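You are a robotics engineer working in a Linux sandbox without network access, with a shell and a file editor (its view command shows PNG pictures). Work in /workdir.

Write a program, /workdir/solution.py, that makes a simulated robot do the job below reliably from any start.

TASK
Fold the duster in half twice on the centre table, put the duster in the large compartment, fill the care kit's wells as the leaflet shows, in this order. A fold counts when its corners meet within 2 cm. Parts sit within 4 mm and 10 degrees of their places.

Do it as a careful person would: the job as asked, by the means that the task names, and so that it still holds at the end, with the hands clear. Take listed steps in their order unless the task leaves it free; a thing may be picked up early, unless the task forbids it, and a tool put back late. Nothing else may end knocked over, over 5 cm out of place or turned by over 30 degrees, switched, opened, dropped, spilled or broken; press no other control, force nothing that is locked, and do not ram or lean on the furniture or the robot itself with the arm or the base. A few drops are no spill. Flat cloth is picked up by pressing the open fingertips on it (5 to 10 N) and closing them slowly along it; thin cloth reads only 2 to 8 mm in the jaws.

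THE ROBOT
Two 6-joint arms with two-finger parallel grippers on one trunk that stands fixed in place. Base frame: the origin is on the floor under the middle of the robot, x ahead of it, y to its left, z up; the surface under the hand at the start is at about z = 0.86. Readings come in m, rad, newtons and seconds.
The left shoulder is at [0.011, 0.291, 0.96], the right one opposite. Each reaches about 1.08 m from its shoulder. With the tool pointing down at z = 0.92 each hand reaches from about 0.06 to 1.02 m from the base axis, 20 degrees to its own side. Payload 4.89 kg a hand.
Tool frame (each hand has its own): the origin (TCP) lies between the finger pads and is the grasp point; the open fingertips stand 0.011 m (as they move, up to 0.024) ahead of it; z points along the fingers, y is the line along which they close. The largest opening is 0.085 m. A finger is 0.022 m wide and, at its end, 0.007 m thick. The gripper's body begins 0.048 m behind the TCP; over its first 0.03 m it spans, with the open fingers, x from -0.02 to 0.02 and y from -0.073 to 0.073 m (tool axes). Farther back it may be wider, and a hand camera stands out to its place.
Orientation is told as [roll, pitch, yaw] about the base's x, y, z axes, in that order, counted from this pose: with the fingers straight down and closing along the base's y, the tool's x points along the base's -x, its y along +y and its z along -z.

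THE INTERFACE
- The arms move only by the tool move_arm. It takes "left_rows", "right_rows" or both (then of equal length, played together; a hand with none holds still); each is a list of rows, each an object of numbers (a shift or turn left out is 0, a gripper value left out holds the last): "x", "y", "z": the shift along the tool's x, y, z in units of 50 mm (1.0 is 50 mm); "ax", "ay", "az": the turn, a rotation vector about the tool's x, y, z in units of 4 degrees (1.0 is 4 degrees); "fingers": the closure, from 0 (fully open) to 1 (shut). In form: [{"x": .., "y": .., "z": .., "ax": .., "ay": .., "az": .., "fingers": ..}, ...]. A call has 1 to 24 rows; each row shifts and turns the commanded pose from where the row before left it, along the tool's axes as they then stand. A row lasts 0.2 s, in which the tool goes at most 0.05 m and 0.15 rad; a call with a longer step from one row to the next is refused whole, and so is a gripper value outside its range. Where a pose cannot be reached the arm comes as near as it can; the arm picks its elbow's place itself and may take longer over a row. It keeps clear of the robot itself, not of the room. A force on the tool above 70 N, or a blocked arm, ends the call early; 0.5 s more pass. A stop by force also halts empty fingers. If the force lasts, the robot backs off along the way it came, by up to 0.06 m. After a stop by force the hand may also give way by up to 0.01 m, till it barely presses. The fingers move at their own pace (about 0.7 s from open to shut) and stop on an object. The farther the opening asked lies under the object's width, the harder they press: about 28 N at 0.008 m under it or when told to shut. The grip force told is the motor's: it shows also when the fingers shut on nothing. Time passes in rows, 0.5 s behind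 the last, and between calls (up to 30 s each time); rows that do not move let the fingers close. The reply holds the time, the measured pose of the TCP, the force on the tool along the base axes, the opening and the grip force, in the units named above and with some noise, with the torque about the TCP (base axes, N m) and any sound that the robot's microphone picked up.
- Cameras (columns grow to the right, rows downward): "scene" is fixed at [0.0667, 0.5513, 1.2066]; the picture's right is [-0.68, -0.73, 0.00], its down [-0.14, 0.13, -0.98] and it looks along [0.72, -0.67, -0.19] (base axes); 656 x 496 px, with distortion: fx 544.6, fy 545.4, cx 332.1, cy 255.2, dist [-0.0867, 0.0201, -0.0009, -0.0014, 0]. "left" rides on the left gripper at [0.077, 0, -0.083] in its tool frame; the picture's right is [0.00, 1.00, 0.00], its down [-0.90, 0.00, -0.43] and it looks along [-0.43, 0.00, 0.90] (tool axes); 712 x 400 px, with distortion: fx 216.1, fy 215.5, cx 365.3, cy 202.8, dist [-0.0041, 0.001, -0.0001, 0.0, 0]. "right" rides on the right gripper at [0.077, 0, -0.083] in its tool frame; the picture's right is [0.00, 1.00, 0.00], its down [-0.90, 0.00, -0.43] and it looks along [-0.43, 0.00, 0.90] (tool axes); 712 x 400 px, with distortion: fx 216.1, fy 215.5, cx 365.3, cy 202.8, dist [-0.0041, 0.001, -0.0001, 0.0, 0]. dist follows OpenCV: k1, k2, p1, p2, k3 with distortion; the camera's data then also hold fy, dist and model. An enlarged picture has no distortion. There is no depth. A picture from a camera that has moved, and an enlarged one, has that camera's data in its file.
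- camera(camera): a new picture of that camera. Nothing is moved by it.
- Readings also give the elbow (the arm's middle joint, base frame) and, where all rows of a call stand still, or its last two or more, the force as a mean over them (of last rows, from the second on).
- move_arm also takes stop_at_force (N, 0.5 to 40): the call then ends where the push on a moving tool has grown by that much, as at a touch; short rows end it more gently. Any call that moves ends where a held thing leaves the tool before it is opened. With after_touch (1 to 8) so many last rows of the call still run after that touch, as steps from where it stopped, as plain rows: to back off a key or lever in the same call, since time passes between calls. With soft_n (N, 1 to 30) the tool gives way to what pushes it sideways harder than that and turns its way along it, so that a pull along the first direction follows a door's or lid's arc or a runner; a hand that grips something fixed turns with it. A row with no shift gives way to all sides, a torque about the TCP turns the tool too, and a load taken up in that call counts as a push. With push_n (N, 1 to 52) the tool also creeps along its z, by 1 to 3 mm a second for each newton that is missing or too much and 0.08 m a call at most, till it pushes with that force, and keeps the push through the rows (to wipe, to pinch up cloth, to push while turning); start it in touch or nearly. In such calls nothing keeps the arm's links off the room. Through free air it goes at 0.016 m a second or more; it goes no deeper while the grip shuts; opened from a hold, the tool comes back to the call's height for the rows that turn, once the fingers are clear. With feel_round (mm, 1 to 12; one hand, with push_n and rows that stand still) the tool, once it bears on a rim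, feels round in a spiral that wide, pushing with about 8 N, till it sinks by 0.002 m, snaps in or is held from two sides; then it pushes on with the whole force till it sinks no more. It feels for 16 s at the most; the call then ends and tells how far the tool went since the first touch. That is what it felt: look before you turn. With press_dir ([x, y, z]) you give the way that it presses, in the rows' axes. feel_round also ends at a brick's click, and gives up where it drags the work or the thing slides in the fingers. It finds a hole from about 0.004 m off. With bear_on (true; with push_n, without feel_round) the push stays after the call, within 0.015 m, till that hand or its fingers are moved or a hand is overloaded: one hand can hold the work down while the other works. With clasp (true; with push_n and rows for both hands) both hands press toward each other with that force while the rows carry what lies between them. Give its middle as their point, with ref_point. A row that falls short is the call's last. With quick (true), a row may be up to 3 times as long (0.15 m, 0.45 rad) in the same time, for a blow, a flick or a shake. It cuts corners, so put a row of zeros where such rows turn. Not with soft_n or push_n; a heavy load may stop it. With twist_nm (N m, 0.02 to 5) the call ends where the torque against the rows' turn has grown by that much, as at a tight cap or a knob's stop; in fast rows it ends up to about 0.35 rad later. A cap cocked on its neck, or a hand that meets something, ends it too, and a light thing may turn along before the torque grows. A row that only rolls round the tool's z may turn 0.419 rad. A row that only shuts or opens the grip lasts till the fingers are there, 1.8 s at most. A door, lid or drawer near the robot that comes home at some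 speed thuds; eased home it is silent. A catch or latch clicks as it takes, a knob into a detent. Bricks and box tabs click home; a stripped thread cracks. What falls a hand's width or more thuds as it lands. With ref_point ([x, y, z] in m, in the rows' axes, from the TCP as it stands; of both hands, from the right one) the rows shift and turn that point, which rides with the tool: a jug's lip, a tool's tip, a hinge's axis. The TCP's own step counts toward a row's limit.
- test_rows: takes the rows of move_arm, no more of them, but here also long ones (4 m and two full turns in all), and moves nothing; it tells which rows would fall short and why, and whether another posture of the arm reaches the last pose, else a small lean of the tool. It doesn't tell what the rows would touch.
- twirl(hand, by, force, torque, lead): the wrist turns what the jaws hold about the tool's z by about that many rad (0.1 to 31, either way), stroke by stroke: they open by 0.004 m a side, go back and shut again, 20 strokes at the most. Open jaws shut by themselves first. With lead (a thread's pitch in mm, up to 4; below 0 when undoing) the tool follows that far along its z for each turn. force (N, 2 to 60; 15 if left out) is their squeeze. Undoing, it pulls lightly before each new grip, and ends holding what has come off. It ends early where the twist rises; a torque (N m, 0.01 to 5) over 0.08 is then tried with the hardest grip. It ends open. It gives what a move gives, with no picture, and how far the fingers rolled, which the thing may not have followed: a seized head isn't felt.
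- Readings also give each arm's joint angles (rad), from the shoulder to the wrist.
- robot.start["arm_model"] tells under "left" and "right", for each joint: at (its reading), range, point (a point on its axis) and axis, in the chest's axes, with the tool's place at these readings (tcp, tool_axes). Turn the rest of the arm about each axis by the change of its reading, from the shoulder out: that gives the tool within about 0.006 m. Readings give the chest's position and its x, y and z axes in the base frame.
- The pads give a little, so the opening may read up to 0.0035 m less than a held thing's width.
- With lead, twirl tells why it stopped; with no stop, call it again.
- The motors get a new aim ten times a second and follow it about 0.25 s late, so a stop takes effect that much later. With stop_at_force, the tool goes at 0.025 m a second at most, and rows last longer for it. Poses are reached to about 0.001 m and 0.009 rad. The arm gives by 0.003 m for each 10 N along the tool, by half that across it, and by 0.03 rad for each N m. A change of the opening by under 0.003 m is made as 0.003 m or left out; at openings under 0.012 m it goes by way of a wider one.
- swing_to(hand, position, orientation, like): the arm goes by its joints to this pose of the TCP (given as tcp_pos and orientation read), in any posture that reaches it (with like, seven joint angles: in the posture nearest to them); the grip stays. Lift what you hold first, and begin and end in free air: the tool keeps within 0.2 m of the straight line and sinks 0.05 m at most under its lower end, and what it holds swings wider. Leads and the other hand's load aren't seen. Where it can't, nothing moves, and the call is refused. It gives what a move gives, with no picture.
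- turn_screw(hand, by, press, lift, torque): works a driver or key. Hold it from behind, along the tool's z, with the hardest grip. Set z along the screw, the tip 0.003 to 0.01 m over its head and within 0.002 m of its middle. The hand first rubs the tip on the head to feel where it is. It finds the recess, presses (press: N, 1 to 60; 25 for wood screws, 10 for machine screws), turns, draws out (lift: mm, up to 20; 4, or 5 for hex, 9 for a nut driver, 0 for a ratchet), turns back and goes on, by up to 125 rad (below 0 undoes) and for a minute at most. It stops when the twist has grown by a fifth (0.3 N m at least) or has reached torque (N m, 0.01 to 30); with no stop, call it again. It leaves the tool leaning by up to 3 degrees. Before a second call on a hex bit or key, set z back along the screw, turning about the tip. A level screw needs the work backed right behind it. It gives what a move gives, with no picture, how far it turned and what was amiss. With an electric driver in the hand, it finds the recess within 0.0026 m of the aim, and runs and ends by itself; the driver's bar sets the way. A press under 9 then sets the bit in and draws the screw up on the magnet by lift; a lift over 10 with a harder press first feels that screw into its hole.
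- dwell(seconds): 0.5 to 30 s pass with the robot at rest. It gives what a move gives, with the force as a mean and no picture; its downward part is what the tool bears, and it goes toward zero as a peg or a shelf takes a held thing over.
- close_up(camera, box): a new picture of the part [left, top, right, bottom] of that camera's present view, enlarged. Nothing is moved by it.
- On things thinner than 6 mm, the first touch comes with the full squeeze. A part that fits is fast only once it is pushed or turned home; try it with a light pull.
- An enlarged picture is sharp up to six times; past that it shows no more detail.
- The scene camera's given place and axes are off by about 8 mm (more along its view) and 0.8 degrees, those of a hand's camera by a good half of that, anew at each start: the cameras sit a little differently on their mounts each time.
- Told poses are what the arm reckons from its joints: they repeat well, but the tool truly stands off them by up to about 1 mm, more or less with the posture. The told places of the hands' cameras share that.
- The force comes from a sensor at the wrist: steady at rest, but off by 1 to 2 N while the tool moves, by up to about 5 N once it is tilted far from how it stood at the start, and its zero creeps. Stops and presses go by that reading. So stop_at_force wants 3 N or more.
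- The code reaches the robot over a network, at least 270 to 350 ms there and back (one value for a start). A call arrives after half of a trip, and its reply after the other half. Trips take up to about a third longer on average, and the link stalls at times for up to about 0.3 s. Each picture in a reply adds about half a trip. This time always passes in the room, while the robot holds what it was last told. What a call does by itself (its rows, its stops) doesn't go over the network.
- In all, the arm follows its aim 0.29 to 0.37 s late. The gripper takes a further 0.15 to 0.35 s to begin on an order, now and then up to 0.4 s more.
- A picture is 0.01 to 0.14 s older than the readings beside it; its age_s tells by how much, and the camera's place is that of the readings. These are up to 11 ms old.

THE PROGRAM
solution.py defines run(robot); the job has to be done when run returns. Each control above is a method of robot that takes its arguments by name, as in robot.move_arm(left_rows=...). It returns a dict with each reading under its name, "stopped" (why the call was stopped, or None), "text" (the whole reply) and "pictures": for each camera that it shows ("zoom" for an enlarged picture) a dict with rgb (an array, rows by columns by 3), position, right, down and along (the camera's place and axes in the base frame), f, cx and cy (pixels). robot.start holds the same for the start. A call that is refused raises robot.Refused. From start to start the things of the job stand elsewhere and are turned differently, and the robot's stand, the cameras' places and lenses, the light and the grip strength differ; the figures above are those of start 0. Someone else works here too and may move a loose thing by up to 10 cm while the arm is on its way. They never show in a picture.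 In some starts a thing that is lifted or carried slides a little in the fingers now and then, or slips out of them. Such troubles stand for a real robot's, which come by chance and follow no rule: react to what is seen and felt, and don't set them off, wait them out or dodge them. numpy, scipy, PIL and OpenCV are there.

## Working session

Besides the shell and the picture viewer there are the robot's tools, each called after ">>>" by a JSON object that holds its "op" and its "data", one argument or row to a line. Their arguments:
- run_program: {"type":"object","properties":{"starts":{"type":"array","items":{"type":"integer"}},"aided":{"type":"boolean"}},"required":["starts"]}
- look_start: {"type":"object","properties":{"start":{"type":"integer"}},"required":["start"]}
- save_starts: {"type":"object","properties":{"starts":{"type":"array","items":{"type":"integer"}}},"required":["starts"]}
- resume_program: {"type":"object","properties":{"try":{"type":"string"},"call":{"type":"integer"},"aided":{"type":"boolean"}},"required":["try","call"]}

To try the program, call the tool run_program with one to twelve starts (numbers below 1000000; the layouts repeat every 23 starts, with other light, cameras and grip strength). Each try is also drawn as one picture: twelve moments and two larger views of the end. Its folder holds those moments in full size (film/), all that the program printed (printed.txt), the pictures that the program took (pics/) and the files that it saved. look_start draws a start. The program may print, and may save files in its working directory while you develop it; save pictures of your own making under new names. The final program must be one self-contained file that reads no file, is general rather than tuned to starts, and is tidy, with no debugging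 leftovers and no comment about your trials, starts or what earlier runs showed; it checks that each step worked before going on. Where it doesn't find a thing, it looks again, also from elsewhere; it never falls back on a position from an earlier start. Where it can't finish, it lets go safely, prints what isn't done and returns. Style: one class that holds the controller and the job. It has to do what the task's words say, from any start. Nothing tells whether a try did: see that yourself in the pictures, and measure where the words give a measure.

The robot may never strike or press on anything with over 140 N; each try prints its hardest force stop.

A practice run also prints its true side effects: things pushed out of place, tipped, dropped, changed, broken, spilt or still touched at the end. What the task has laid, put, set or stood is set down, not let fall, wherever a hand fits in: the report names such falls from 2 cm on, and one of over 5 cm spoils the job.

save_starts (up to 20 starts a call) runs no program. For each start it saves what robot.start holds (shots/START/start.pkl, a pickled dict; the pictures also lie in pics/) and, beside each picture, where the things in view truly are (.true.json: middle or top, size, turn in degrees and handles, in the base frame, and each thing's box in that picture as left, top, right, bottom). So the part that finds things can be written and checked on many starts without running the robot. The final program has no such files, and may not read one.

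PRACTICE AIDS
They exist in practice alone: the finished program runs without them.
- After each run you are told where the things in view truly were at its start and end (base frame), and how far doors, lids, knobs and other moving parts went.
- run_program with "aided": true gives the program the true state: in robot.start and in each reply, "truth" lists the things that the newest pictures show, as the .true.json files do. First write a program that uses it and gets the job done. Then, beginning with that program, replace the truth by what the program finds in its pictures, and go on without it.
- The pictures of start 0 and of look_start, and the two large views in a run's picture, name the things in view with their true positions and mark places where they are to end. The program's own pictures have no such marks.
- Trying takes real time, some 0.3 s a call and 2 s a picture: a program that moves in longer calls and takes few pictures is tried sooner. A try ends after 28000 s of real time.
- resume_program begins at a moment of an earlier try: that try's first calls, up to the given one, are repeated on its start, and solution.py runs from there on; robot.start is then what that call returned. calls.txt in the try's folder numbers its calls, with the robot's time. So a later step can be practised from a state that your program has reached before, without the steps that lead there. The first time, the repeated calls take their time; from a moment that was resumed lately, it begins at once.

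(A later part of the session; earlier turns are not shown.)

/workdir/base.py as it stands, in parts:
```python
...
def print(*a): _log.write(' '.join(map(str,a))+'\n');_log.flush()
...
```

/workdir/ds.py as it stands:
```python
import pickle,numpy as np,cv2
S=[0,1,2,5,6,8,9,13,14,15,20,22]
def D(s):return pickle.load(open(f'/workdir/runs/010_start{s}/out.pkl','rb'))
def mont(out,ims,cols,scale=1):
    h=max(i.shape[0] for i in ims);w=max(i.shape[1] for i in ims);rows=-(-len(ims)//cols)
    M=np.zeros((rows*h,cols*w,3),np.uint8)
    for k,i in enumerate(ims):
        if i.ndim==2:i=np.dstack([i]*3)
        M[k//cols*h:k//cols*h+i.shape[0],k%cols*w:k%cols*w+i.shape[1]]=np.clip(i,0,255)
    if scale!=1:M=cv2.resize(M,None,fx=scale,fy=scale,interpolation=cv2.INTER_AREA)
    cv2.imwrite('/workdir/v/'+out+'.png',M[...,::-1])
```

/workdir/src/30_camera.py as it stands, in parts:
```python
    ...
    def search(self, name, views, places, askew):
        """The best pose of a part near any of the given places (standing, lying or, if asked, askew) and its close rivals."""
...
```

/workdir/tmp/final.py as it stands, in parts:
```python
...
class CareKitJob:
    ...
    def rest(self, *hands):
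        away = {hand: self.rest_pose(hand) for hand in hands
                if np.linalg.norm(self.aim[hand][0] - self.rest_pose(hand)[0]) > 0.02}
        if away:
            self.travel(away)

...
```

View /workdir/runs/035_start111/film.png

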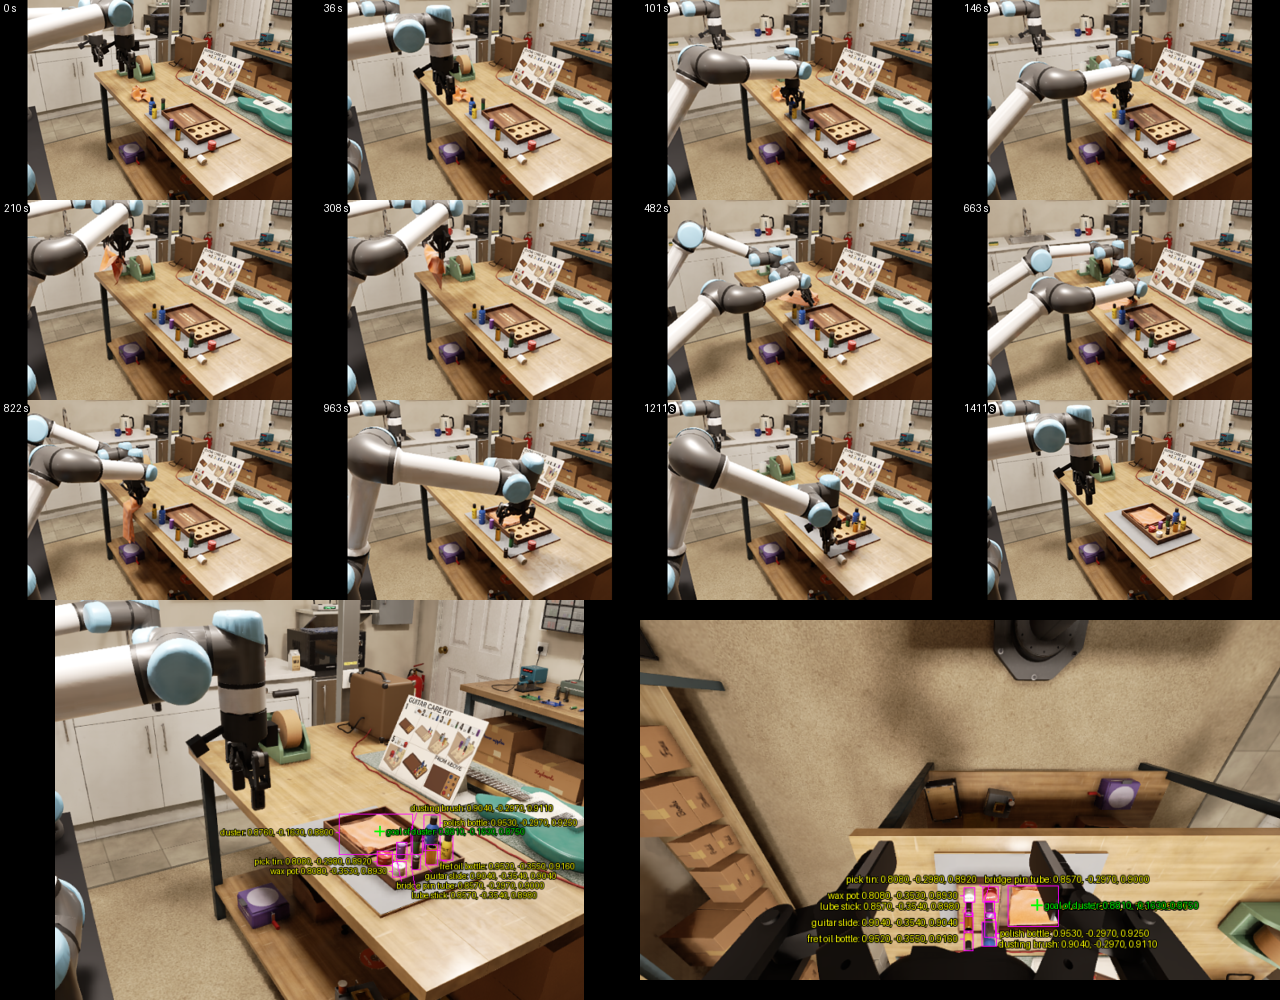

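```bash
cd /workdir && cat t27.py t28.py rp.py lg.py; nproc; free -g; df -h /workdir | tail -1
```

```text
# fold quality vs. what the program can see
from rp import *
import re,itertools,multiprocessing as mp
def gapof(C,folds):
    C=np.array(C);D=np.linalg.norm(C[:,None]-C,axis=-1)
    if folds==2:return D.max()
    return min(max(D[0,1],D[2,3]),max(D[0,3],D[1,2]))
def one(run):
    out=[];L=open('runs/%s/log.txt'%run).read().split('\n')
    for r in recs(run):
        f=r['job'].get('folds',0)
        if f and ('see_duster' in r['by'] or 'lies_stowed' in r['by']) and 'look_for_case' not in r['by'] and 'bring_over_edge' not in r['by']:
            j,v=load(r);near,far,right,left=j.zone;t=tr(r,'duster')
            if 'lies_stowed' in r['by']:
                middle = placed(j.case, vec(0, (COMPARTMENT_AREA[2] + COMPARTMENT_AREA[3]) / 2, CASE_FLOOR));x, y, _ = in_frame(j.bench, middle)
                d=j.duster_in(v,widened((x, x, y, y), 0.15), CASE_FLOOR + 0.008);kind='stowed'
            else:d=j.duster_in(v,(near-.05,far,right-.04,left));kind='f%d'%f
            if d is None or t is None:continue
            w=[re.search(r'w \[(.*?)\]',l).group(1) for l in L if ' clamped ' in l and int(l.split()[0])<r['t']][-1:]
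            out.append(dict(run=run,t=r['t'],kind=kind,gap=gapof(t['own_corners'],f),w=w,C=np.array(t['own_corners']),d={k:d[k] for k in('border','mask','colours','corners')},o=d['cells'][0,0],yaw=j.bench[2]))
    return out
if __name__=='__main__':
    runs=sorted(p.split('/')[1] for p in glob.glob('runs/0[23][0-9]_start*/views.pkl') if p.split('/')[1][:3]>='026')
    with mp.Pool(2) as P:R=sum(P.map(one,runs),[])
    pickle.dump(R,open('tmp/folds.pkl','wb'));print(len(R))
    for k in('f1','f2','stowed'):
        g=np.array([r['gap'] for r in R if r['kind']==k])*1000;print(k,len(g),np.percentile(g,(10,50,75,90,100)).round())
    for r in R:
        if r['gap']>.017:print(r['run'],int(r['t']),r['kind'],int(r['gap']*1000),r['w'])
from rp import *
R=pickle.load(open('tmp/folds.pkl','rb'));ims=[];rows=[]
def rough(r):
    d=r['d'];mask=d['mask'];shade=np.log(cv2.GaussianBlur(d['colours'][...,1],(0,0),1.5)+.1)
    ripple=np.abs(shade-cv2.GaussianBlur(shade*mask,(0,0),8)/(cv2.GaussianBlur(1.*mask,(0,0),8)+1e-6));depth=ndimage.distance_transform_edt(mask)
    box=rectangle_round(d['border']);px=lambda P:(P-r['o'])@turn(r['yaw']*UP)*1000
    I,J=np.indices(mask.shape);o=[]
    for c in px(box):
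        ap=np.hypot(I-c[0],J-c[1]);o.append([np.percentile(np.append(ripple[(depth>lo)&(ap<55)],0),97) for lo in(5,12,18)])
    return np.max(o,0),ripple*mask,shade,px
for r in sorted(R,key=lambda r:-r['gap']):
    q,rip,shade,px=rough(r);rows.append((r['kind'],int(r['gap']*1000),(q*100).round().astype(int).tolist()))
    if len(ims)<14:
        m=r['d']['mask'];im=np.dstack([np.clip((shade-np.median(shade[m]))*500+150,0,255).astype(np.uint8)]*3).copy()
        c=px(r['C'][:1])[0] if r['kind']!='f1' else px(r['C'])[np.argmax([np.sort(np.linalg.norm(r['C']-p,axis=1))[1] for p in r['C']])]
        im=cv2.copyMakeBorder(im,80,80,80,80,0);i,j=int(c[0])+80,int(c[1])+80;im=cv2.resize(im[i-70:i+70,j-70:j+70],(280,280))
        for p in px(r['C']):cv2.circle(im,(int((p[1]+80-j+70)*2),int((p[0]+80-i+70)*2)),3,(255,0,0),1)
        ims.append(text(im,'%s %s %d'%(r['run'][9:],r['kind'],r['gap']*1000)))
for k in('f1','f2'):print(k,[(g,q) for kk,g,q in rows if kk==k])
mont('a',ims,7,.9)
# replay of dumped views
import sys,time,pickle,glob
sys.path.insert(0,'/workdir')
def log(*a):pass
exec(''.join(open(f).read() for f in sorted(glob.glob('/workdir/src/[0-8]*.py'))))
from ds import mont
import fake
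TN=dict(zip(PARTS,['fret oil bottle','polish bottle','guitar slide','dusting brush','lube stick','bridge pin tube','wax pot','pick tin']))
CareKitJob.err=CareKitJob.note=CareKitJob.cloth_err=lambda *a:''
def recs(run):
    f=open('/workdir/runs/%s/views.pkl'%run,'rb')
    while True:
        try:yield pickle.load(f)
        except (EOFError,pickle.UnpicklingError):return
_F=fake.Fake(0)
def load(r):
    j=CareKitJob(_F);j.__dict__.update(pickle.loads(pickle.dumps(r['job'])));j.state=dict(r['state']);v=dict(r['view']);v['rgb']=cv2.imdecode(v.pop('png'),1)
    return j,j.developed(v)
def tr(r,name):
    return next((t for t in r['truth'] or [] if t['name']==TN.get(name,name)),None)
def draw(j,n,v,p,im,col=(255,0,255)):
    for c,pts,pix,nn,sh in j.outlines(n,v,p['foot'][None],p['axis'][None],16):
        for q,w in zip(pix[0],sh[0]):
            if w>0 and np.abs(q).max()<2000:cv2.circle(im,tuple(np.round(q).astype(int).tolist()),2,col,-1)
    return im
def text(im,s):cv2.putText(im,s,(4,20),0,0.7,(255,255,0),2);return im

def paint(j,d,truth=None,hold=None):
    c=d['cells'];im=np.clip(d['colours']*170,0,255).astype(np.uint8).copy();o=c[0,0];R=turn(j.bench[2]*UP)
    px=lambda p:tuple(np.round(((vec(*p)-o)@R)[1::-1]*1000).astype(int).tolist())
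    for p in d['border'][::3]:cv2.circle(im,px(p),0,(0,0,255),-1)
    for k in d['corners']:
        cv2.circle(im,px(k['point']),4,(0,0,0),1);cv2.putText(im,'%d'%(k['mark']*100),np.add(px(k['point']),(5,-5)).tolist(),0,0.55,(0,0,0),2)
    for i,p in enumerate(truth or []):cv2.drawMarker(im,px(p),(0,160,0),0,12,2)
    if hold is not None:cv2.line(im,px(hold['points'][0]),px(hold['points'][1]),(255,0,255) if hold['inward'] is None else (0,120,255),2)
    return im
# lg.py RUN from to [skip-regex]: log excerpt
import sys,re
a,b=float(sys.argv[2]),float(sys.argv[3]);skip=sys.argv[4] if len(sys.argv)>4 else 'xxxx'
for l in open('runs/%s/log.txt'%sys.argv[1]):
    w=l.split()
    if w and w[0].isdigit() and a<=int(w[0])<=b and not re.match(skip,w[1]):print(re.sub(r"\{'deep.*",'',l.strip().replace(', ',','))[:190])
2
               total        used        free      shared  buff/cache   available
Mem:               3           0           3           0           0           3
Swap:              0           0           0
/dev/vda        252G   12G   70G  15% /
```

```bash
cd /workdir && cat > t29.py <<'EOF'
# per-step corner offsets from aided logs
import re,glob,sys,numpy as np
def parse(run):
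    out=[]
    for l in open('runs/%s/log.txt'%run):
        w=l.split()
        if len(w)<2 or not w[0].isdigit():continue
        P=re.findall(r'\((-?\d+),(-?\d+),(-?\d+)\)',l)
        if len(P)==6:
            P=np.array(P,float);m=re.search(r'w \[(.*?)\]',l)
            out.append(dict(t=int(w[0]),tag=w[1],C=P[:4],tips=P[4:],w=eval(m.group(1)),l=l.strip()))
        else:out.append(dict(t=int(w[0]),tag=w[1],l=l.strip()))
    return out
def gap(C):return np.linalg.norm(C[:,None]-C,axis=-1).max()
def folds(run):
    L=parse(run);res=[];cur={};n=0
    for i,e in enumerate(L):
        if e['tag']=='SEEN':n=int(e['l'].split()[2])
        if e['tag']=='SLIDE':n=int(e['l'].split()[2])
        if e['tag']=='SEEN':cur={'SEEN':e}
        cur[e['tag']]=e
        if e['tag'] in('FOLDED','STOWED'):
            nxt=next((x for x in L[i+1:] if x['tag'] in('SEEN','END')),None)
            res.append(dict(cur,n=n,run=run,next=nxt,kind=e['tag']))
    return res
def allruns(lo='027',hi='999'):return sorted(p.split('/')[1] for p in glob.glob('runs/0*_start*/log.txt') if lo<=p.split('/')[1][:3]<=hi)
if __name__=='__main__':
    R=sum((folds(r) for r in allruns(*sys.argv[1:])),[])
    for n in(0,1):
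        rows=[]
        for f in R:
            if f['kind']!='FOLDED' or f['n']!=n or f['next'] is None:continue
            held=np.argsort(f['clamped']['C'][:,0])[:2];rest=[i for i in range(4) if i not in held]
            C=f['next']['C']
            if n==0:
                held=held[np.argsort(C[held,1])];rest=np.array(rest)[np.argsort(C[rest,1])]
                d=C[held]-C[rest];rows.append(d.ravel())
            else:
                d=C[held].mean(0)-C[rest].mean(0);rows.append(np.r_[d,np.abs(C[held[0]]-C[held[1]]),np.abs(C[rest[0]]-C[rest[1]]),gap(C)])
        rows=np.array(rows);print('fold',n+1,len(rows));print(' med',np.median(rows,0).round(1));print(' sd ',rows.std(0).round(1));print(' 5% ',np.percentile(rows,5,0).round());print(' 95%',np.percentile(rows,95,0).round())
    g=np.array([(gap(f['SEEN']['C']),gap(f['clamped']['C']),gap(f['STOWED']['C']),gap(f['next']['C']) if f['next'] else 0) for f in R if f['kind']=='STOWED'])
    print(len(g),np.median(g,0),np.percentile(g,90,0));print(g[np.argsort(-g[:,3])[:14]].round())
EOF
python3 t29.py 027
```

```text
fold 1 51
 med [ 0.  1.  3.  2. -2.  4.]
 sd  [4.9 4.2 3.5 6.1 5.  3.9]
 5%  [-6. -3.  1. -3. -8.  0.]
 95% [ 9. 10. 10. 13.  7. 14.]
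fold 2 47
 med [ 0.  2.  5.  2.  3.  4.  2.  3.  2. 11.]
 sd  [3.1 3.3 2.9 1.9 3.6 2.9 2.8 2.2 1.4 4.4]
 5%  [-6. -2.  2.  0.  0.  0.  0.  1.  1.  8.]
 95% [ 4.  7. 12.  6. 11.  9.  8.  7.  5. 21.]
47 [12.4498996   8.36660027 11.74734012 10.63014581] [19.55619845 15.00777941 16.69121203 14.30301883]
[[21.  7. 20. 20.]
 [21. 21. 18. 18.]
 [21. 10. 17. 17.]
 [13. 11. 17. 17.]
 [15.  7. 14. 14.]
 [12.  7. 14. 14.]
 [12.  4. 14. 14.]
 [13. 11. 14. 14.]
 [13.  5. 14. 14.]
 [10.  6. 14. 14.]
 [11.  7. 13. 13.]
 [15. 13. 12. 13.]
 [10. 10. 12. 13.]
 [15. 14. 12. 12.]]
```

```bash
cd /workdir && head -5 runs/035_start111/calls.txt | cut -c1-200; ls runs/035_start111/pics | head -20; wc -l runs/035_start111/calls.txt; grep -n "close_up" runs/035_start111/calls.txt | cut -c1-120 | sed -n 1,70p
```

```text
1 1.9 s move_arm
2 4.2 s move_arm
3 5.5 s dwell
4 5.9 s close_up
5 10.4 s move_arm
000_left.json
000_left.png
000_right.json
000_right.png
000_scene.json
000_scene.png
005_zoom.json
005_zoom.png
009_zoom.json
009_zoom.png
012_zoom.json
012_zoom.png
016_zoom.json
016_zoom.png
020_zoom.json
020_zoom.png
024_zoom.json
024_zoom.png
029_zoom.json
029_zoom.png
596 runs/035_start111/calls.txt
4:4 5.9 s close_up
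7:7 12.1 s close_up
10:10 17.2 s close_up
13:13 21.3 s close_up
16:16 26.5 s close_up
19:19 32.0 s close_up
23:23 40.7 s close_up
26:26 46.7 s close_up
29:29 51.6 s close_up
32:32 57.0 s close_up
36:36 63.8 s close_up
40:40 71.3 s close_up
43:43 76.2 s close_up
46:46 80.3 s close_up
49:49 94.2 s close_up
70:70 132.1 s close_up
92:92 174.6 s close_up
108:108 236.9 s close_up
122:122 279.0 s close_up
137:137 331.7 s close_up
151:151 373.7 s close_up
169:169 418.1 s close_up
185:185 471.6 s close_up
203:203 523.5 s close_up
218:218 579.5 s close_up
232:232 621.9 s close_up
246:246 670.3 s close_up
260:260 712.9 s close_up
268:268 727.8 s close_up
277:277 759.6 s close_up
278:278 760.1 s close_up
285:285 777.1 s close_up
294:294 798.6 s close_up
303:303 830.2 s close_up
304:304 830.8 s close_up
311:311 847.1 s close_up
319:319 861.9 s close_up
323:323 869.4 s close_up
339:339 914.7 s close_up
342:342 918.7 s close_up
345:345 922.2 s close_up
348:348 926.9 s close_up
351:351 931.4 s close_up
354:354 935.8 s close_up
357:357 939.8 s close_up
360:360 943.8 s close_up
363:363 963.0 s close_up
366:366 968.2 s close_up
369:369 973.4 s close_up
372:372 981.7 s close_up
375:375 986.9 s close_up
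378:378 992.0 s close_up
381:381 997.5 s close_up
393:393 1021.9 s close_up
403:403 1038.2 s close_up
406:406 1042.0 s close_up
415:415 1062.1 s close_up
427:427 1098.2 s close_up
430:430 1101.5 s close_up
438:438 1117.4 s close_up
448:448 1134.7 s close_up
451:451 1137.7 s close_up
462:462 1157.8 s close_up
474:474 1193.8 s close_up
477:477 1197.4 s close_up
488:488 1216.5 s close_up
498:498 1232.8 s close_up
501:501 1236.1 s close_up
512:512 1255.7 s close_up
521:521 1276.0 s close_up
```

```bash
cd /workdir && sed -n 311,392p runs/035_start111/calls.txt | tr '\n' ';' | cut -c1-2500; ls runs/035_start111/pics/*.png | sed 's/.*\///' | tr '\n' ' '; grep -n "def case_was_moved" -A32 src/30_camera.py
```

```text
311 847.1 s close_up;312 850.2 s move_arm;313 851.7 s move_arm;314 853.6 s move_arm;315 856.0 s move_arm;316 857.4 s move_arm;317 860.2 s move_arm;318 861.6 s dwell;319 861.9 s close_up;320 864.9 s move_arm;321 867.7 s move_arm;322 869.1 s dwell;323 869.4 s close_up;324 874.8 s move_arm;325 878.8 s move_arm;326 881.6 s move_arm;327 884.4 s move_arm;328 890.3 s move_arm;329 890.7 s camera;330 894.7 s move_arm;331 895.1 s camera;332 899.8 s move_arm;333 901.6 s move_arm;334 903.8 s move_arm;335 905.1 s move_arm;336 909.4 s move_arm;337 913.0 s move_arm;338 914.3 s dwell;339 914.7 s close_up;340 917.0 s move_arm;341 918.4 s dwell;342 918.7 s close_up;343 920.4 s move_arm;344 921.8 s dwell;345 922.2 s close_up;346 925.2 s move_arm;347 926.6 s dwell;348 926.9 s close_up;349 929.6 s move_arm;350 931.1 s dwell;351 931.4 s close_up;352 934.1 s move_arm;353 935.5 s dwell;354 935.8 s close_up;355 938.0 s move_arm;356 939.4 s dwell;357 939.8 s close_up;358 942.1 s move_arm;359 943.4 s dwell;360 943.8 s close_up;361 961.3 s move_arm;362 962.6 s dwell;363 963.0 s close_up;364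 966.5 s move_arm;365 967.8 s dwell;366 968.2 s close_up;367 971.6 s move_arm;368 973.0 s dwell;369 973.4 s close_up;370 980.0 s move_arm;371 981.3 s dwell;372 981.7 s close_up;373 985.2 s move_arm;374 986.6 s dwell;375 986.9 s close_up;376 990.3 s move_arm;377 991.6 s dwell;378 992.0 s close_up;379 996.6 s move_arm;380 997.0 s camera;381 997.5 s close_up;382 999.6 s move_arm;383 1003.4 s move_arm;384 1004.6 s move_arm;385 1005.8 s move_arm;386 1007.0 s move_arm;387 1009.3 s move_arm;388 1010.7 s dwell;389 1012.8 s move_arm;390 1018.8 s move_arm;391 1020.4 s move_arm;392 1021.6 s move_arm;
000_left.png 000_right.png 000_scene.png 005_zoom.png 009_zoom.png 012_zoom.png 016_zoom.png 020_zoom.png 024_zoom.png 029_zoom.png 033_zoom.png 037_zoom.png 041_zoom.png 042_left.png 046_zoom.png 051_zoom.png 055_zoom.png 058_zoom.png 061_right.png 062_zoom.png 087_right.png 088_zoom.png 115_zoom.png 135_zoom.png 152_zoom.png 170_zoom.png 186_zoom.png 206_zoom.png 224_zoom.png 244_zoom.png 261_zoom.png 276_zoom.png 292_zoom.png 307_zoom.png 315_zoom.png 325_zoom.png 326_zoom.png 334_zoom.png 343_zoom.png 353_zoom.png 354_zoom.png 361_zoom.png 369_zoom.png 374_zoom.png 380_right.png 382_right.png 391_zoom.png 394_zoom.png 397_zoom.png 400_zoom.png 403_zoom.png 406_zoom.png 409_zoom.png 412_zoom.png 416_zoom.png 419_zoom.png 422_zoom.png 425_zoom.png 428_zoom.png 431_zoom.png 433_right.png 434_zoom.png 447_zoom.png 457_zoom.png 459_right.png 460_zoom.png 469_zoom.png 482_zoom.png 484_right.png 485_zoom.png 493_zoom.png 503_zoom.png 505_right.png 506_zoom.png 518_zoom.png 530_zoom.png 532_right.png 533_zoom.png 545_zoom.png 555_zoom.png 557_right.png 558_zoom.png 569_zoom.png 579_zoom.png 581_right.png 582_zoom.png 601_right.png 602_zoom.png 610_zoom.png 621_zoom.png 623_right.png 624_zoom.png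 635_zoom.png 645_zoom.png 648_zoom.png 651_zoom.png 654_zoom.png 
```

```bash
cd /workdir && cat > pm2.py <<'EOF'
import sys,cv2,glob,numpy as np
run=sys.argv[1];cols=int(sys.argv[2]);W=int(sys.argv[3]);ims=[]
for n in sys.argv[4:]:
    p=glob.glob('runs/%s/pics/%s_*.png'%(run,n))[0];im=cv2.imread(p);s=W/max(im.shape[1],im.shape[0]*4/3)
    im=cv2.resize(im,None,fx=s,fy=s,interpolation=cv2.INTER_AREA);c=np.zeros((W*3//4+1,W+1,3),np.uint8);c[:im.shape[0],:im.shape[1]]=im
    cv2.putText(c,n,(4,18),0,.6,(0,255,255),2);ims.append(c)
while len(ims)%cols:ims.append(0*ims[0])
cv2.imwrite('v/a.png',np.vstack([np.hstack(ims[i:i+cols]) for i in range(0,len(ims),cols)]))
EOF
python3 pm2.py 035_start111 4 380 307 315 334 343 361 369 380 382 391 394 412 416
```

```text
(no output)
```

View /workdir/v/a.png

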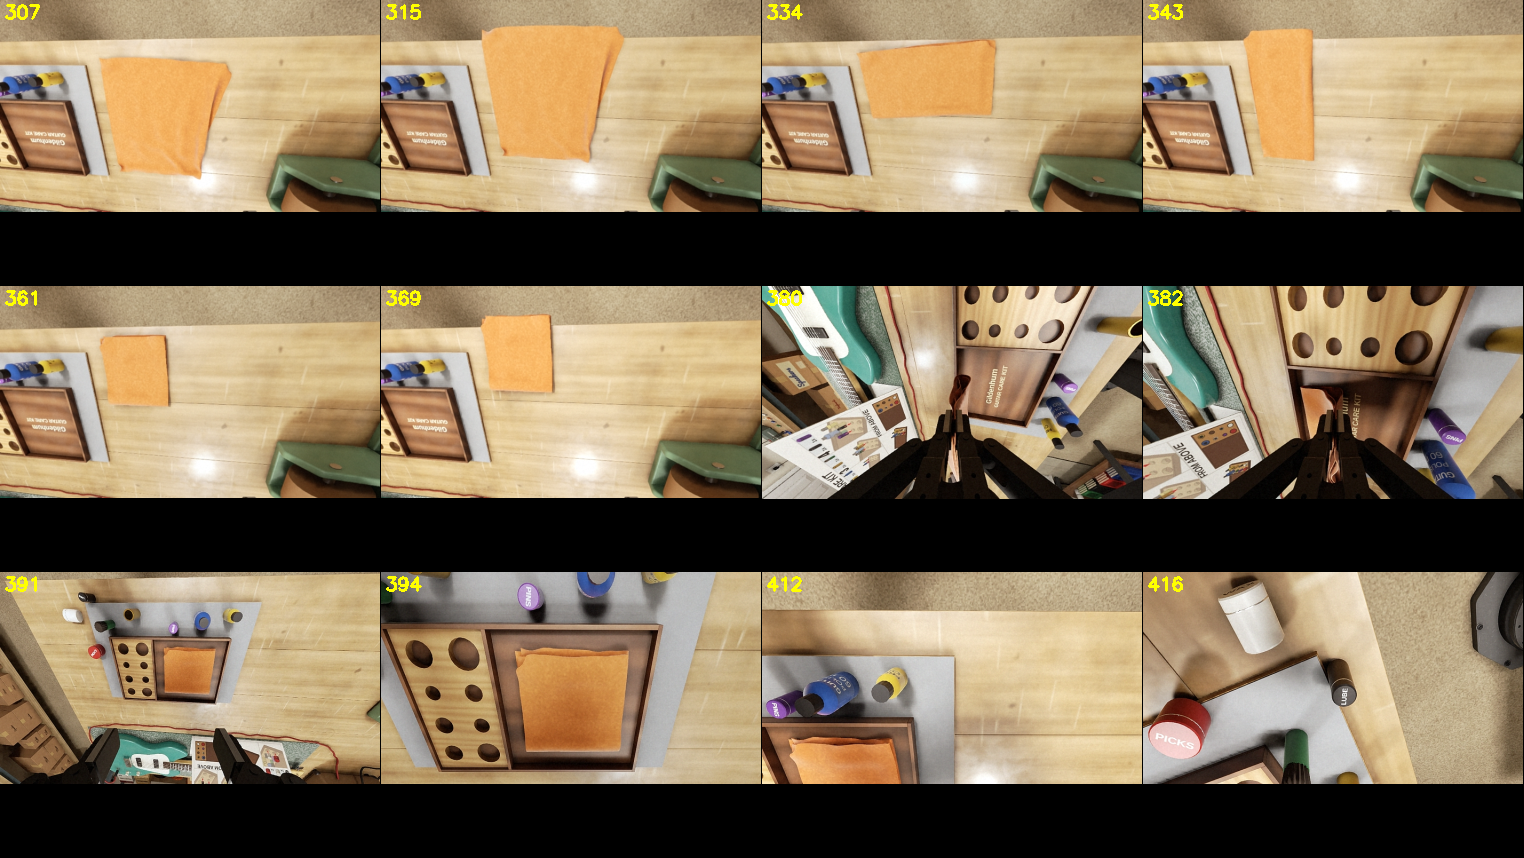

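```bash
cd /workdir && cat > pm3.py <<'EOF'
import sys,cv2,glob,numpy as np
run=sys.argv[1];cols=int(sys.argv[2]);W=int(sys.argv[3]);ims=[]
for n in sys.argv[4:]:
    p=glob.glob('runs/%s/pics/%s_*.png'%(run,n))[0];im=cv2.imread(p);h=cv2.cvtColor(cv2.GaussianBlur(im,(0,0),3),cv2.COLOR_BGR2HSV)
    m=((h[...,0]>7)&(h[...,0]<17)&(h[...,1]>120)&(h[...,2]>170)).astype(np.uint8);m=cv2.morphologyEx(m,cv2.MORPH_OPEN,np.ones((15,15)))
    k,l,st,_=cv2.connectedComponentsWithStats(m)
    if k>1:
        x,y,w,hh,_=st[1+np.argmax(st[1:,4])];im=im[max(y-25,0):y+hh+25,max(x-25,0):x+w+25]
    s=W/max(im.shape[:2]);im=cv2.resize(im,None,fx=s,fy=s,interpolation=cv2.INTER_CUBIC);c=np.zeros((W+1,W+1,3),np.uint8);c[:im.shape[0],:im.shape[1]]=im
    cv2.putText(c,n,(4,W-8),0,.6,(0,255,255),2);ims.append(c)
while len(ims)%cols:ims.append(0*ims[0])
cv2.imwrite('v/a.png',np.vstack([np.hstack(ims[i:i+cols]) for i in range(0,len(ims),cols)]))
EOF
python3 pm3.py 035_start111 4 380 315 325 326 334 343 361 369 394; python3 -c "
import cv2;print(cv2.imread('runs/035_start111/pics/361_zoom.png').shape)"; ls runs/035_start110/pics/*.png | sed 's/.*\///' | tr '\n' ' ' | cut -c1-1300
```

```text
(398, 712, 3)
000_left.png 000_right.png 000_scene.png 005_zoom.png 009_zoom.png 013_zoom.png 016_zoom.png 020_zoom.png 024_zoom.png 029_zoom.png 033_zoom.png 037_zoom.png 041_zoom.png 042_left.png 046_zoom.png 051_zoom.png 055_zoom.png 058_zoom.png 062_right.png 063_zoom.png 080_zoom.png 084_zoom.png 087_zoom.png 091_zoom.png 094_zoom.png 098_zoom.png 102_zoom.png 105_zoom.png 109_zoom.png 113_zoom.png 116_zoom.png 120_zoom.png 123_right.png 124_zoom.png 147_right.png 148_zoom.png 173_zoom.png 190_zoom.png 206_zoom.png 222_zoom.png 231_zoom.png 241_zoom.png 242_zoom.png 250_zoom.png 259_zoom.png 269_zoom.png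 270_zoom.png 278_zoom.png 286_zoom.png 291_zoom.png 297_right.png 299_right.png 308_zoom.png 311_zoom.png 314_zoom.png 317_zoom.png 320_zoom.png 324_zoom.png 327_zoom.png 330_zoom.png 333_zoom.png 337_zoom.png 340_zoom.png 342_right.png 343_zoom.png 355_zoom.png 365_zoom.png 367_right.png 368_zoom.png 380_zoom.png 395_right.png 396_zoom.png 407_zoom.png 418_zoom.png 420_right.png 421_zoom.png 429_zoom.png 442_zoom.png 444_right.png 445_zoom.png 464_right.png 465_zoom.png 468_zoom.png 471_zoom.png 474_zoom.png 477_zoom.png 480_zoom.png 483_zoom.png 486_zoom.png 489_zoom.png 492_zoom.png 495_zoom.png 506_zoom.png 516_zoom.png 518_right.png 519_zoom.png 531_zoom.png 541_zoom.png 543_right.pn
```

View /workdir/v/a.png

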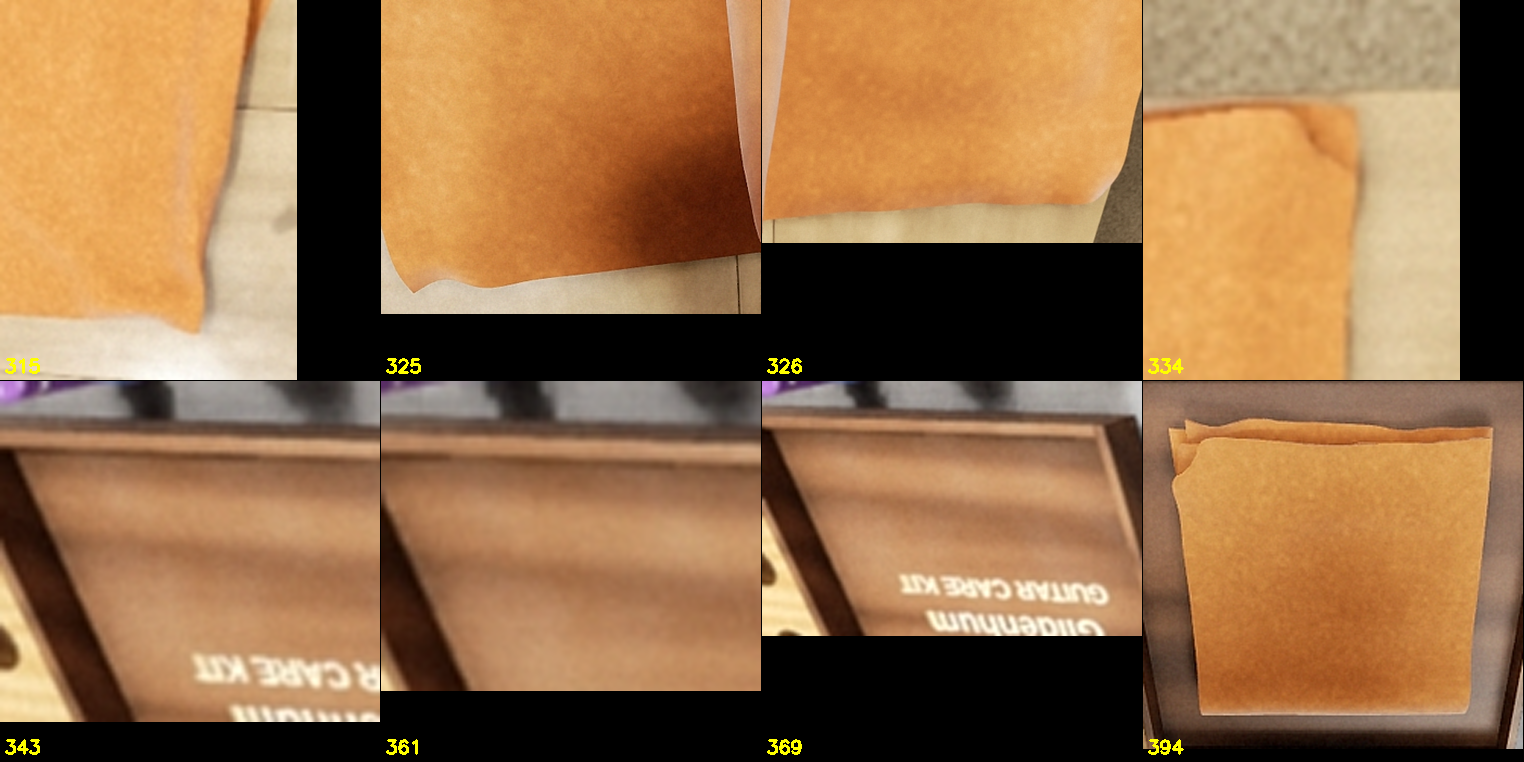

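```bash
cd /workdir && python3 pm2.py 035_start110 4 380 222 231 241 242 250 259 269 270 278 286 308 311
```

```text
(no output)
```

View /workdir/v/a.png

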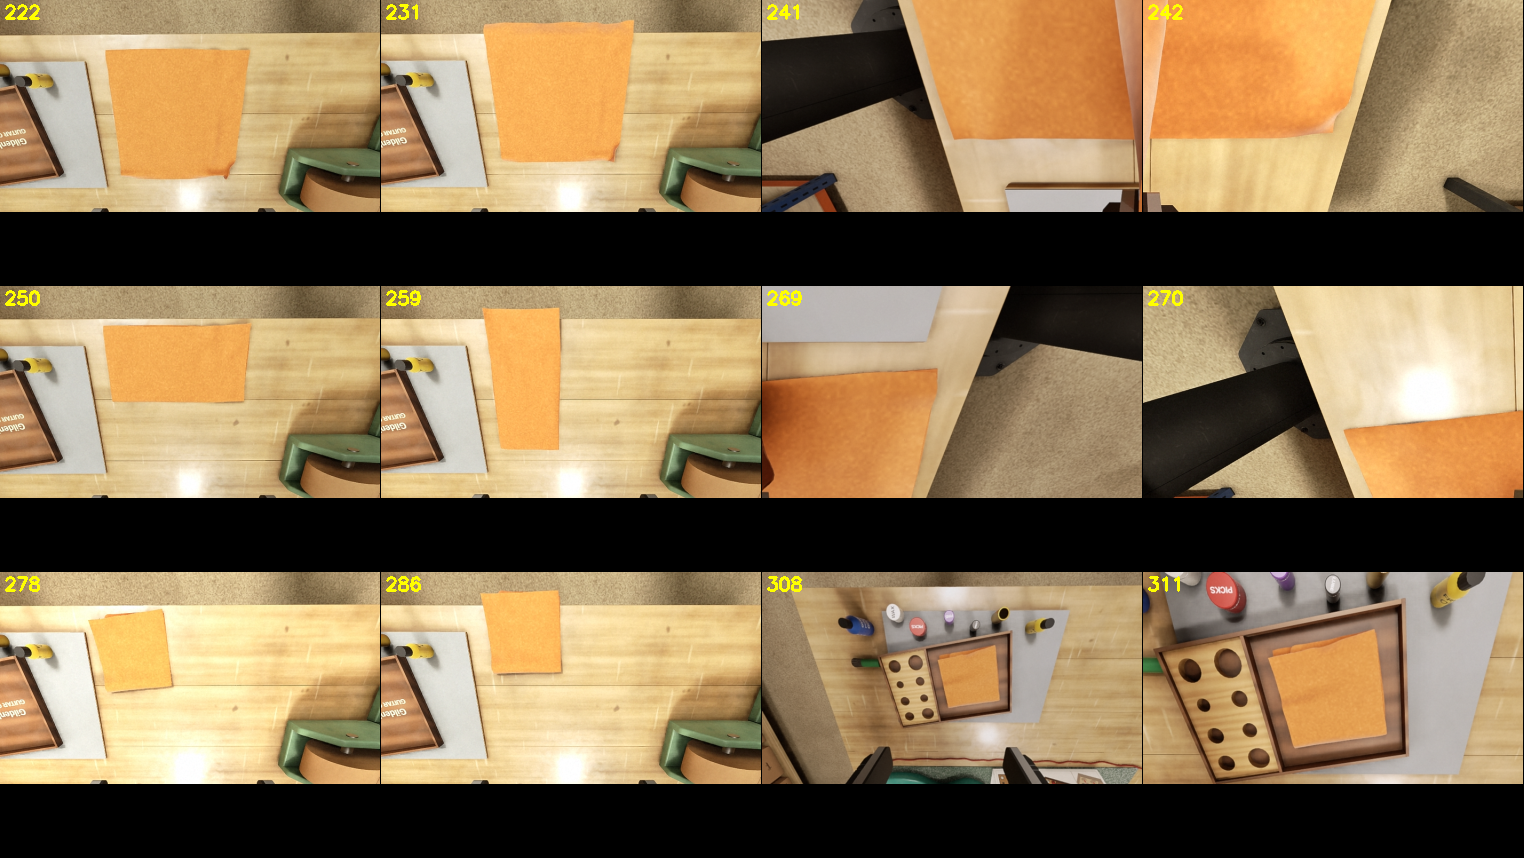

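```bash
cd /workdir && python3 -c "
import cv2,numpy as np
R='runs/035_start110/pics/'
def c(n,x0,y0,w,h,W=380):
    im=cv2.imread(R+n+'_zoom.png')[y0:y0+h,x0:x0+w];return cv2.resize(im,(W,W),interpolation=cv2.INTER_CUBIC)
cv2.imwrite('v/a.png',np.hstack([c('242',250,100,200,200),c('250',330,40,200,200),c('278',150,50,200,200),c('311',210,70,290,290)]))
"; sed -n 1,400p runs/035_start110/calls.txt | awk '$1>=205 && $1<=240' | tr '\n' ';'; cat rs.py | head -30
```

```text
205 485.2 s move_arm;206 486.7 s move_arm;207 491.5 s move_arm;208 492.9 s dwell;209 493.2 s close_up;210 496.1 s move_arm;211 497.5 s move_arm;212 499.6 s move_arm;213 505.4 s move_arm;214 507.9 s move_arm;215 509.3 s move_arm;216 513.0 s move_arm;217 514.4 s dwell;218 514.7 s close_up;219 519.3 s move_arm;220 523.3 s move_arm;221 526.1 s move_arm;222 529.6 s move_arm;223 531.9 s move_arm;224 538.1 s move_arm;225 542.3 s move_arm;226 545.4 s move_arm;227 545.8 s close_up;228 546.3 s close_up;229 551.5 s move_arm;230 553.3 s move_arm;231 555.5 s move_arm;232 556.9 s move_arm;233 560.9 s move_arm;234 562.3 s dwell;235 562.6 s close_up;236 565.7 s move_arm;237 567.1 s move_arm;238 569.2 s move_arm;239 572.0 s move_arm;240 573.4 s move_arm;# rs.py RUN:TIME ... -> state.py with the job states of those moments; prints the call numbers
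import sys,pickle,base64,re
def recs(run):
    f=open('/workdir/runs/%s/views.pkl'%run,'rb')
    while True:
        try:yield pickle.load(f)
        except (EOFError,pickle.UnpicklingError):return
S={}
for a in sys.argv[1:]:
    run,t=a.split(':');t=float(t)
    calls=[(int(l.split()[0]),float(l.split()[1])) for l in open(f'runs/{run}/calls.txt') if re.match(r'\d+ [\d.]+ s',l)]
    n,tc=[c for c in calls if c[1]<=t+.99][-1]
    r=[r for r in recs(run) if r['t']<=tc+.06][-1]
    S[tc]=r['job'];print(run,'call',n,tc,'state of',r['t'])
open('state.py','w').write('''
import base64
_S=pickle.loads(base64.b64decode(%r))
def restore(s):
    t=min(_S,key=lambda t:abs(t-s.robot.start['time_s']));aim=s.aim
    s.__dict__.update({k:v for k,v in _S[t].items() if k!='aim'})
    _c=s.call;s._seen={}
    def call(control,**k):
        r=_c(control,**k)
        for t in r.get('truth') or []:s._seen[t['name']]=t
        return r
    s.call=call
'''%base64.b64encode(pickle.dumps(S)))
```

View /workdir/v/a.png

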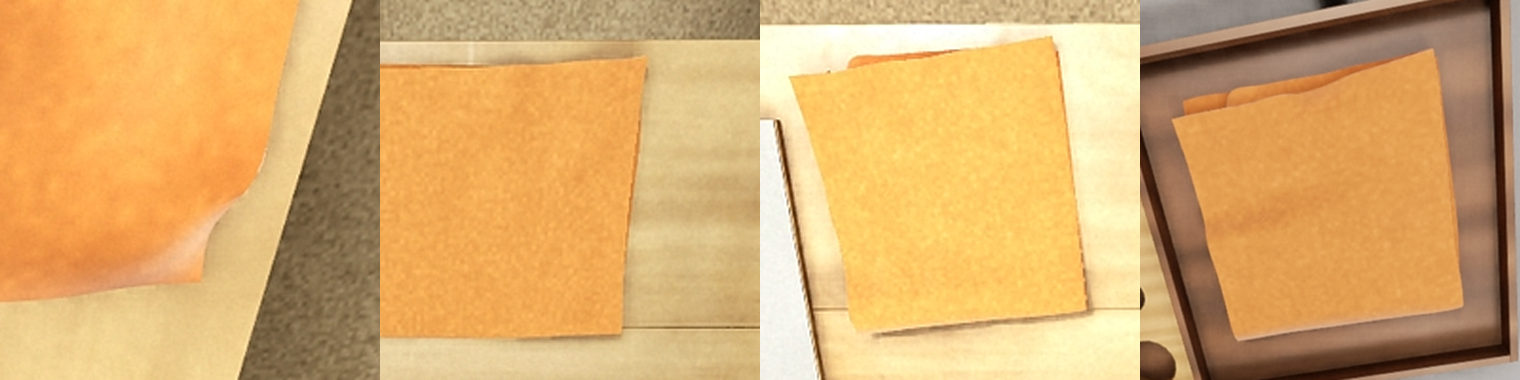

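```bash
cd /workdir && cat > t30.py <<'EOF'
from t29 import *
for run in allruns(*sys.argv[1:]):
    L=parse(run);s='';k=0
    for e in L:
        w=e['l'].split()
        if e['tag']=='SPREAD':k+=1
        if e['tag']=='side':side=w
        if e['tag'] in('trailing','FOLDED','STOWED','SLIDE') and k:s+=' S%d'%k;k=0
        if e['tag']=='trailing':s+=' [%s:h%.0f t%.0f'%(side[2],float(side[3]),float(w[2]) if w[2]!='inf' else 99)
        if e['tag']=='free':
            C=e['C'];D=np.linalg.norm(C[:,None]-C,axis=-1)
            s+=' g%d]'%(D.max() if D.max()<80 else min(max(D[0,1],D[2,3]),max(D[0,3],D[1,2])))
        if e['tag']=='STOWED':s+=' => %d'%gap(e['C'])
    print(run[:3],run[9:],s)
EOF
python3 t30.py 027
```

```text
027 46  S4 S1 S1 S1 S1 S1 [0:h9 t4 g9] [1:h4 t6 g9] => 9 S1 S2 [0:h4 t3 g9] [1:h6 t5 g5] => 10 S3 [0:h2 t5 g4] [1:h4 t5 g13] => 14
027 47  S1 S1 S1 [0:h4 t14 S2 S1 S2 S2
027 48  S2 [0:h4 t2 g6] [1:h4 t4 g11] => 11
027 50  S3 S1 S1 S1 [0:h5 t4 g5] [1:h2 t6 g13] => 10
027 55  S2 [0:h4 t3 g9] [1:h5 t3 g7] => 8
027 56  S2 [0:h3 t3 g6] [1:h5 t2 g8] => 9
027 57  S2 S1 [0:h8 t5 g3] [1:h2 t4 g9] => 12
027 59  S2 [0:h4 t4 g7] [1:h4 t6 g11] => 10 S2 S1 S1 S1 S1
027 60  S2 [0:h3 t4 g6] [1:h6 t4 g9] => 10
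027 65  S2 [0:h3 t1 g4] [1:h4 t3 g10] => 13
027 66  S2 [0:h6 t2 g16] [1:h6 t7 g26] => 20
027 68  S2 S1 [0:h3 t4 g17] [1:h4 t5 g18] => 20
028 47  S1 [0:h5 t4 g9] [1:h5 t3 g13] => 13
028 49  S2 [0:h4 t3 g9] [1:h2 t4 g10] => 13
028 51  S2 [0:h6 t3 g12] [1:h4 t9 g15] => 11
028 52  S2 [0:h4 t2 g4] [1:h3 t3 g12] => 13
028 53  S5 [0:h8 t3 g15] [1:h4 t6 g16] => 12
028 54  S2 S2 S1 S1 S1 [0:h4 t5 g21] [1:h5 t3 g23] => 21
028 58  S3 [0:h5 t2 g9] [1:h2 t4 g11] => 11
028 61  S1 [0:h4 t3 g5] [1:h3 t6 g9] => 7
028 62  S1 [0:h3 t2 g4] [1:h1 t3 g11] => 13
028 63  S4 [0:h2 t9 g15] [1:h3 t3 g21] => 16
028 64  S5 [0:h3 t6 g10] [1:h4 t7 g12] => 11
028 67  S4 [0:h4 t3 g3] [1:h3 t3 g12] => 11
029 47  S1 [0:h5 t4 g12] [1:h3 t4 g9] => 11
029 54  S4 [0:h6 t4 g6] [1:h3 t4 g9] => 8
029 66  S2 [0:h3 t2 g9] [1:h3 t4 g14] => 12
029 69  S3 [0:h3 t3 g6] [1:h4 t3 g17] => 9
029 70  S1 [0:h7 t4 g9] [1:h4 t3 g15] => 14
029 71  S5 [0:h4 t6 g8] [1:h3 t4 g9] => 9
029 72  S7 [0:h6 t5 g20] S3 S5 [0:h9 t7 g39] S3 [0:h8 t24 S1 [0:h7 t7 g7]
029 73  S9 [0:h5 t5 g9] [1:h6 t3 g14] => 12
029 74  S2 [0:h5 t3 g14] [1:h3 t5 g21] => 17
029 75  S2 [0:h5 t5 g7] [1:h4 t3 g8] => 10
029 76  S4 [0:h4 t2 g4] [1:h3 t3 g9] => 10
029 77  S5 [0:h4 t3 g11] [1:h3 t6 g8] => 9
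033 1003  S2 [0:h4 t4 g5] [1:h5 t4 g8] => 8
033 1007  S1 [0:h8 t6 g10] [1:h3 t2 g10] => 13
033 1012  S2 [0:h3 t3 g7] [1:h2 t3 g12] => 13
033 1015  S2 [0:h2 t2 g7] [1:h3 t3 g7] => 7
033 1019  S6 [0:h5 t4 g12] [1:h7 t3 g9] => 10
033 1024  S3 S1 [0:h3 t3 g8] [1:h2 t3 g10] => 12
033 1025  S3 [0:h3 t8 g11] [1:h2 t9 g16] => 9
033 1036  S1 S1 [0:h4 t12 S1 [0:h6 t10 [0:h7 t2 g8] [1:h2 t4 g10] => 7
033 1041  S2 [0:h4 t2 g8] [1:h4 t5 g13] => 16
033 1047  S2
033 1056  S4 [0:h2 t3 g18] S4 [0:h5 t2 g7] [1:h3 t4 g9] => 11
033 72  S5 [0:h6 t4 g22] [1:h4 t8 g9] => 12
034 1047 
```

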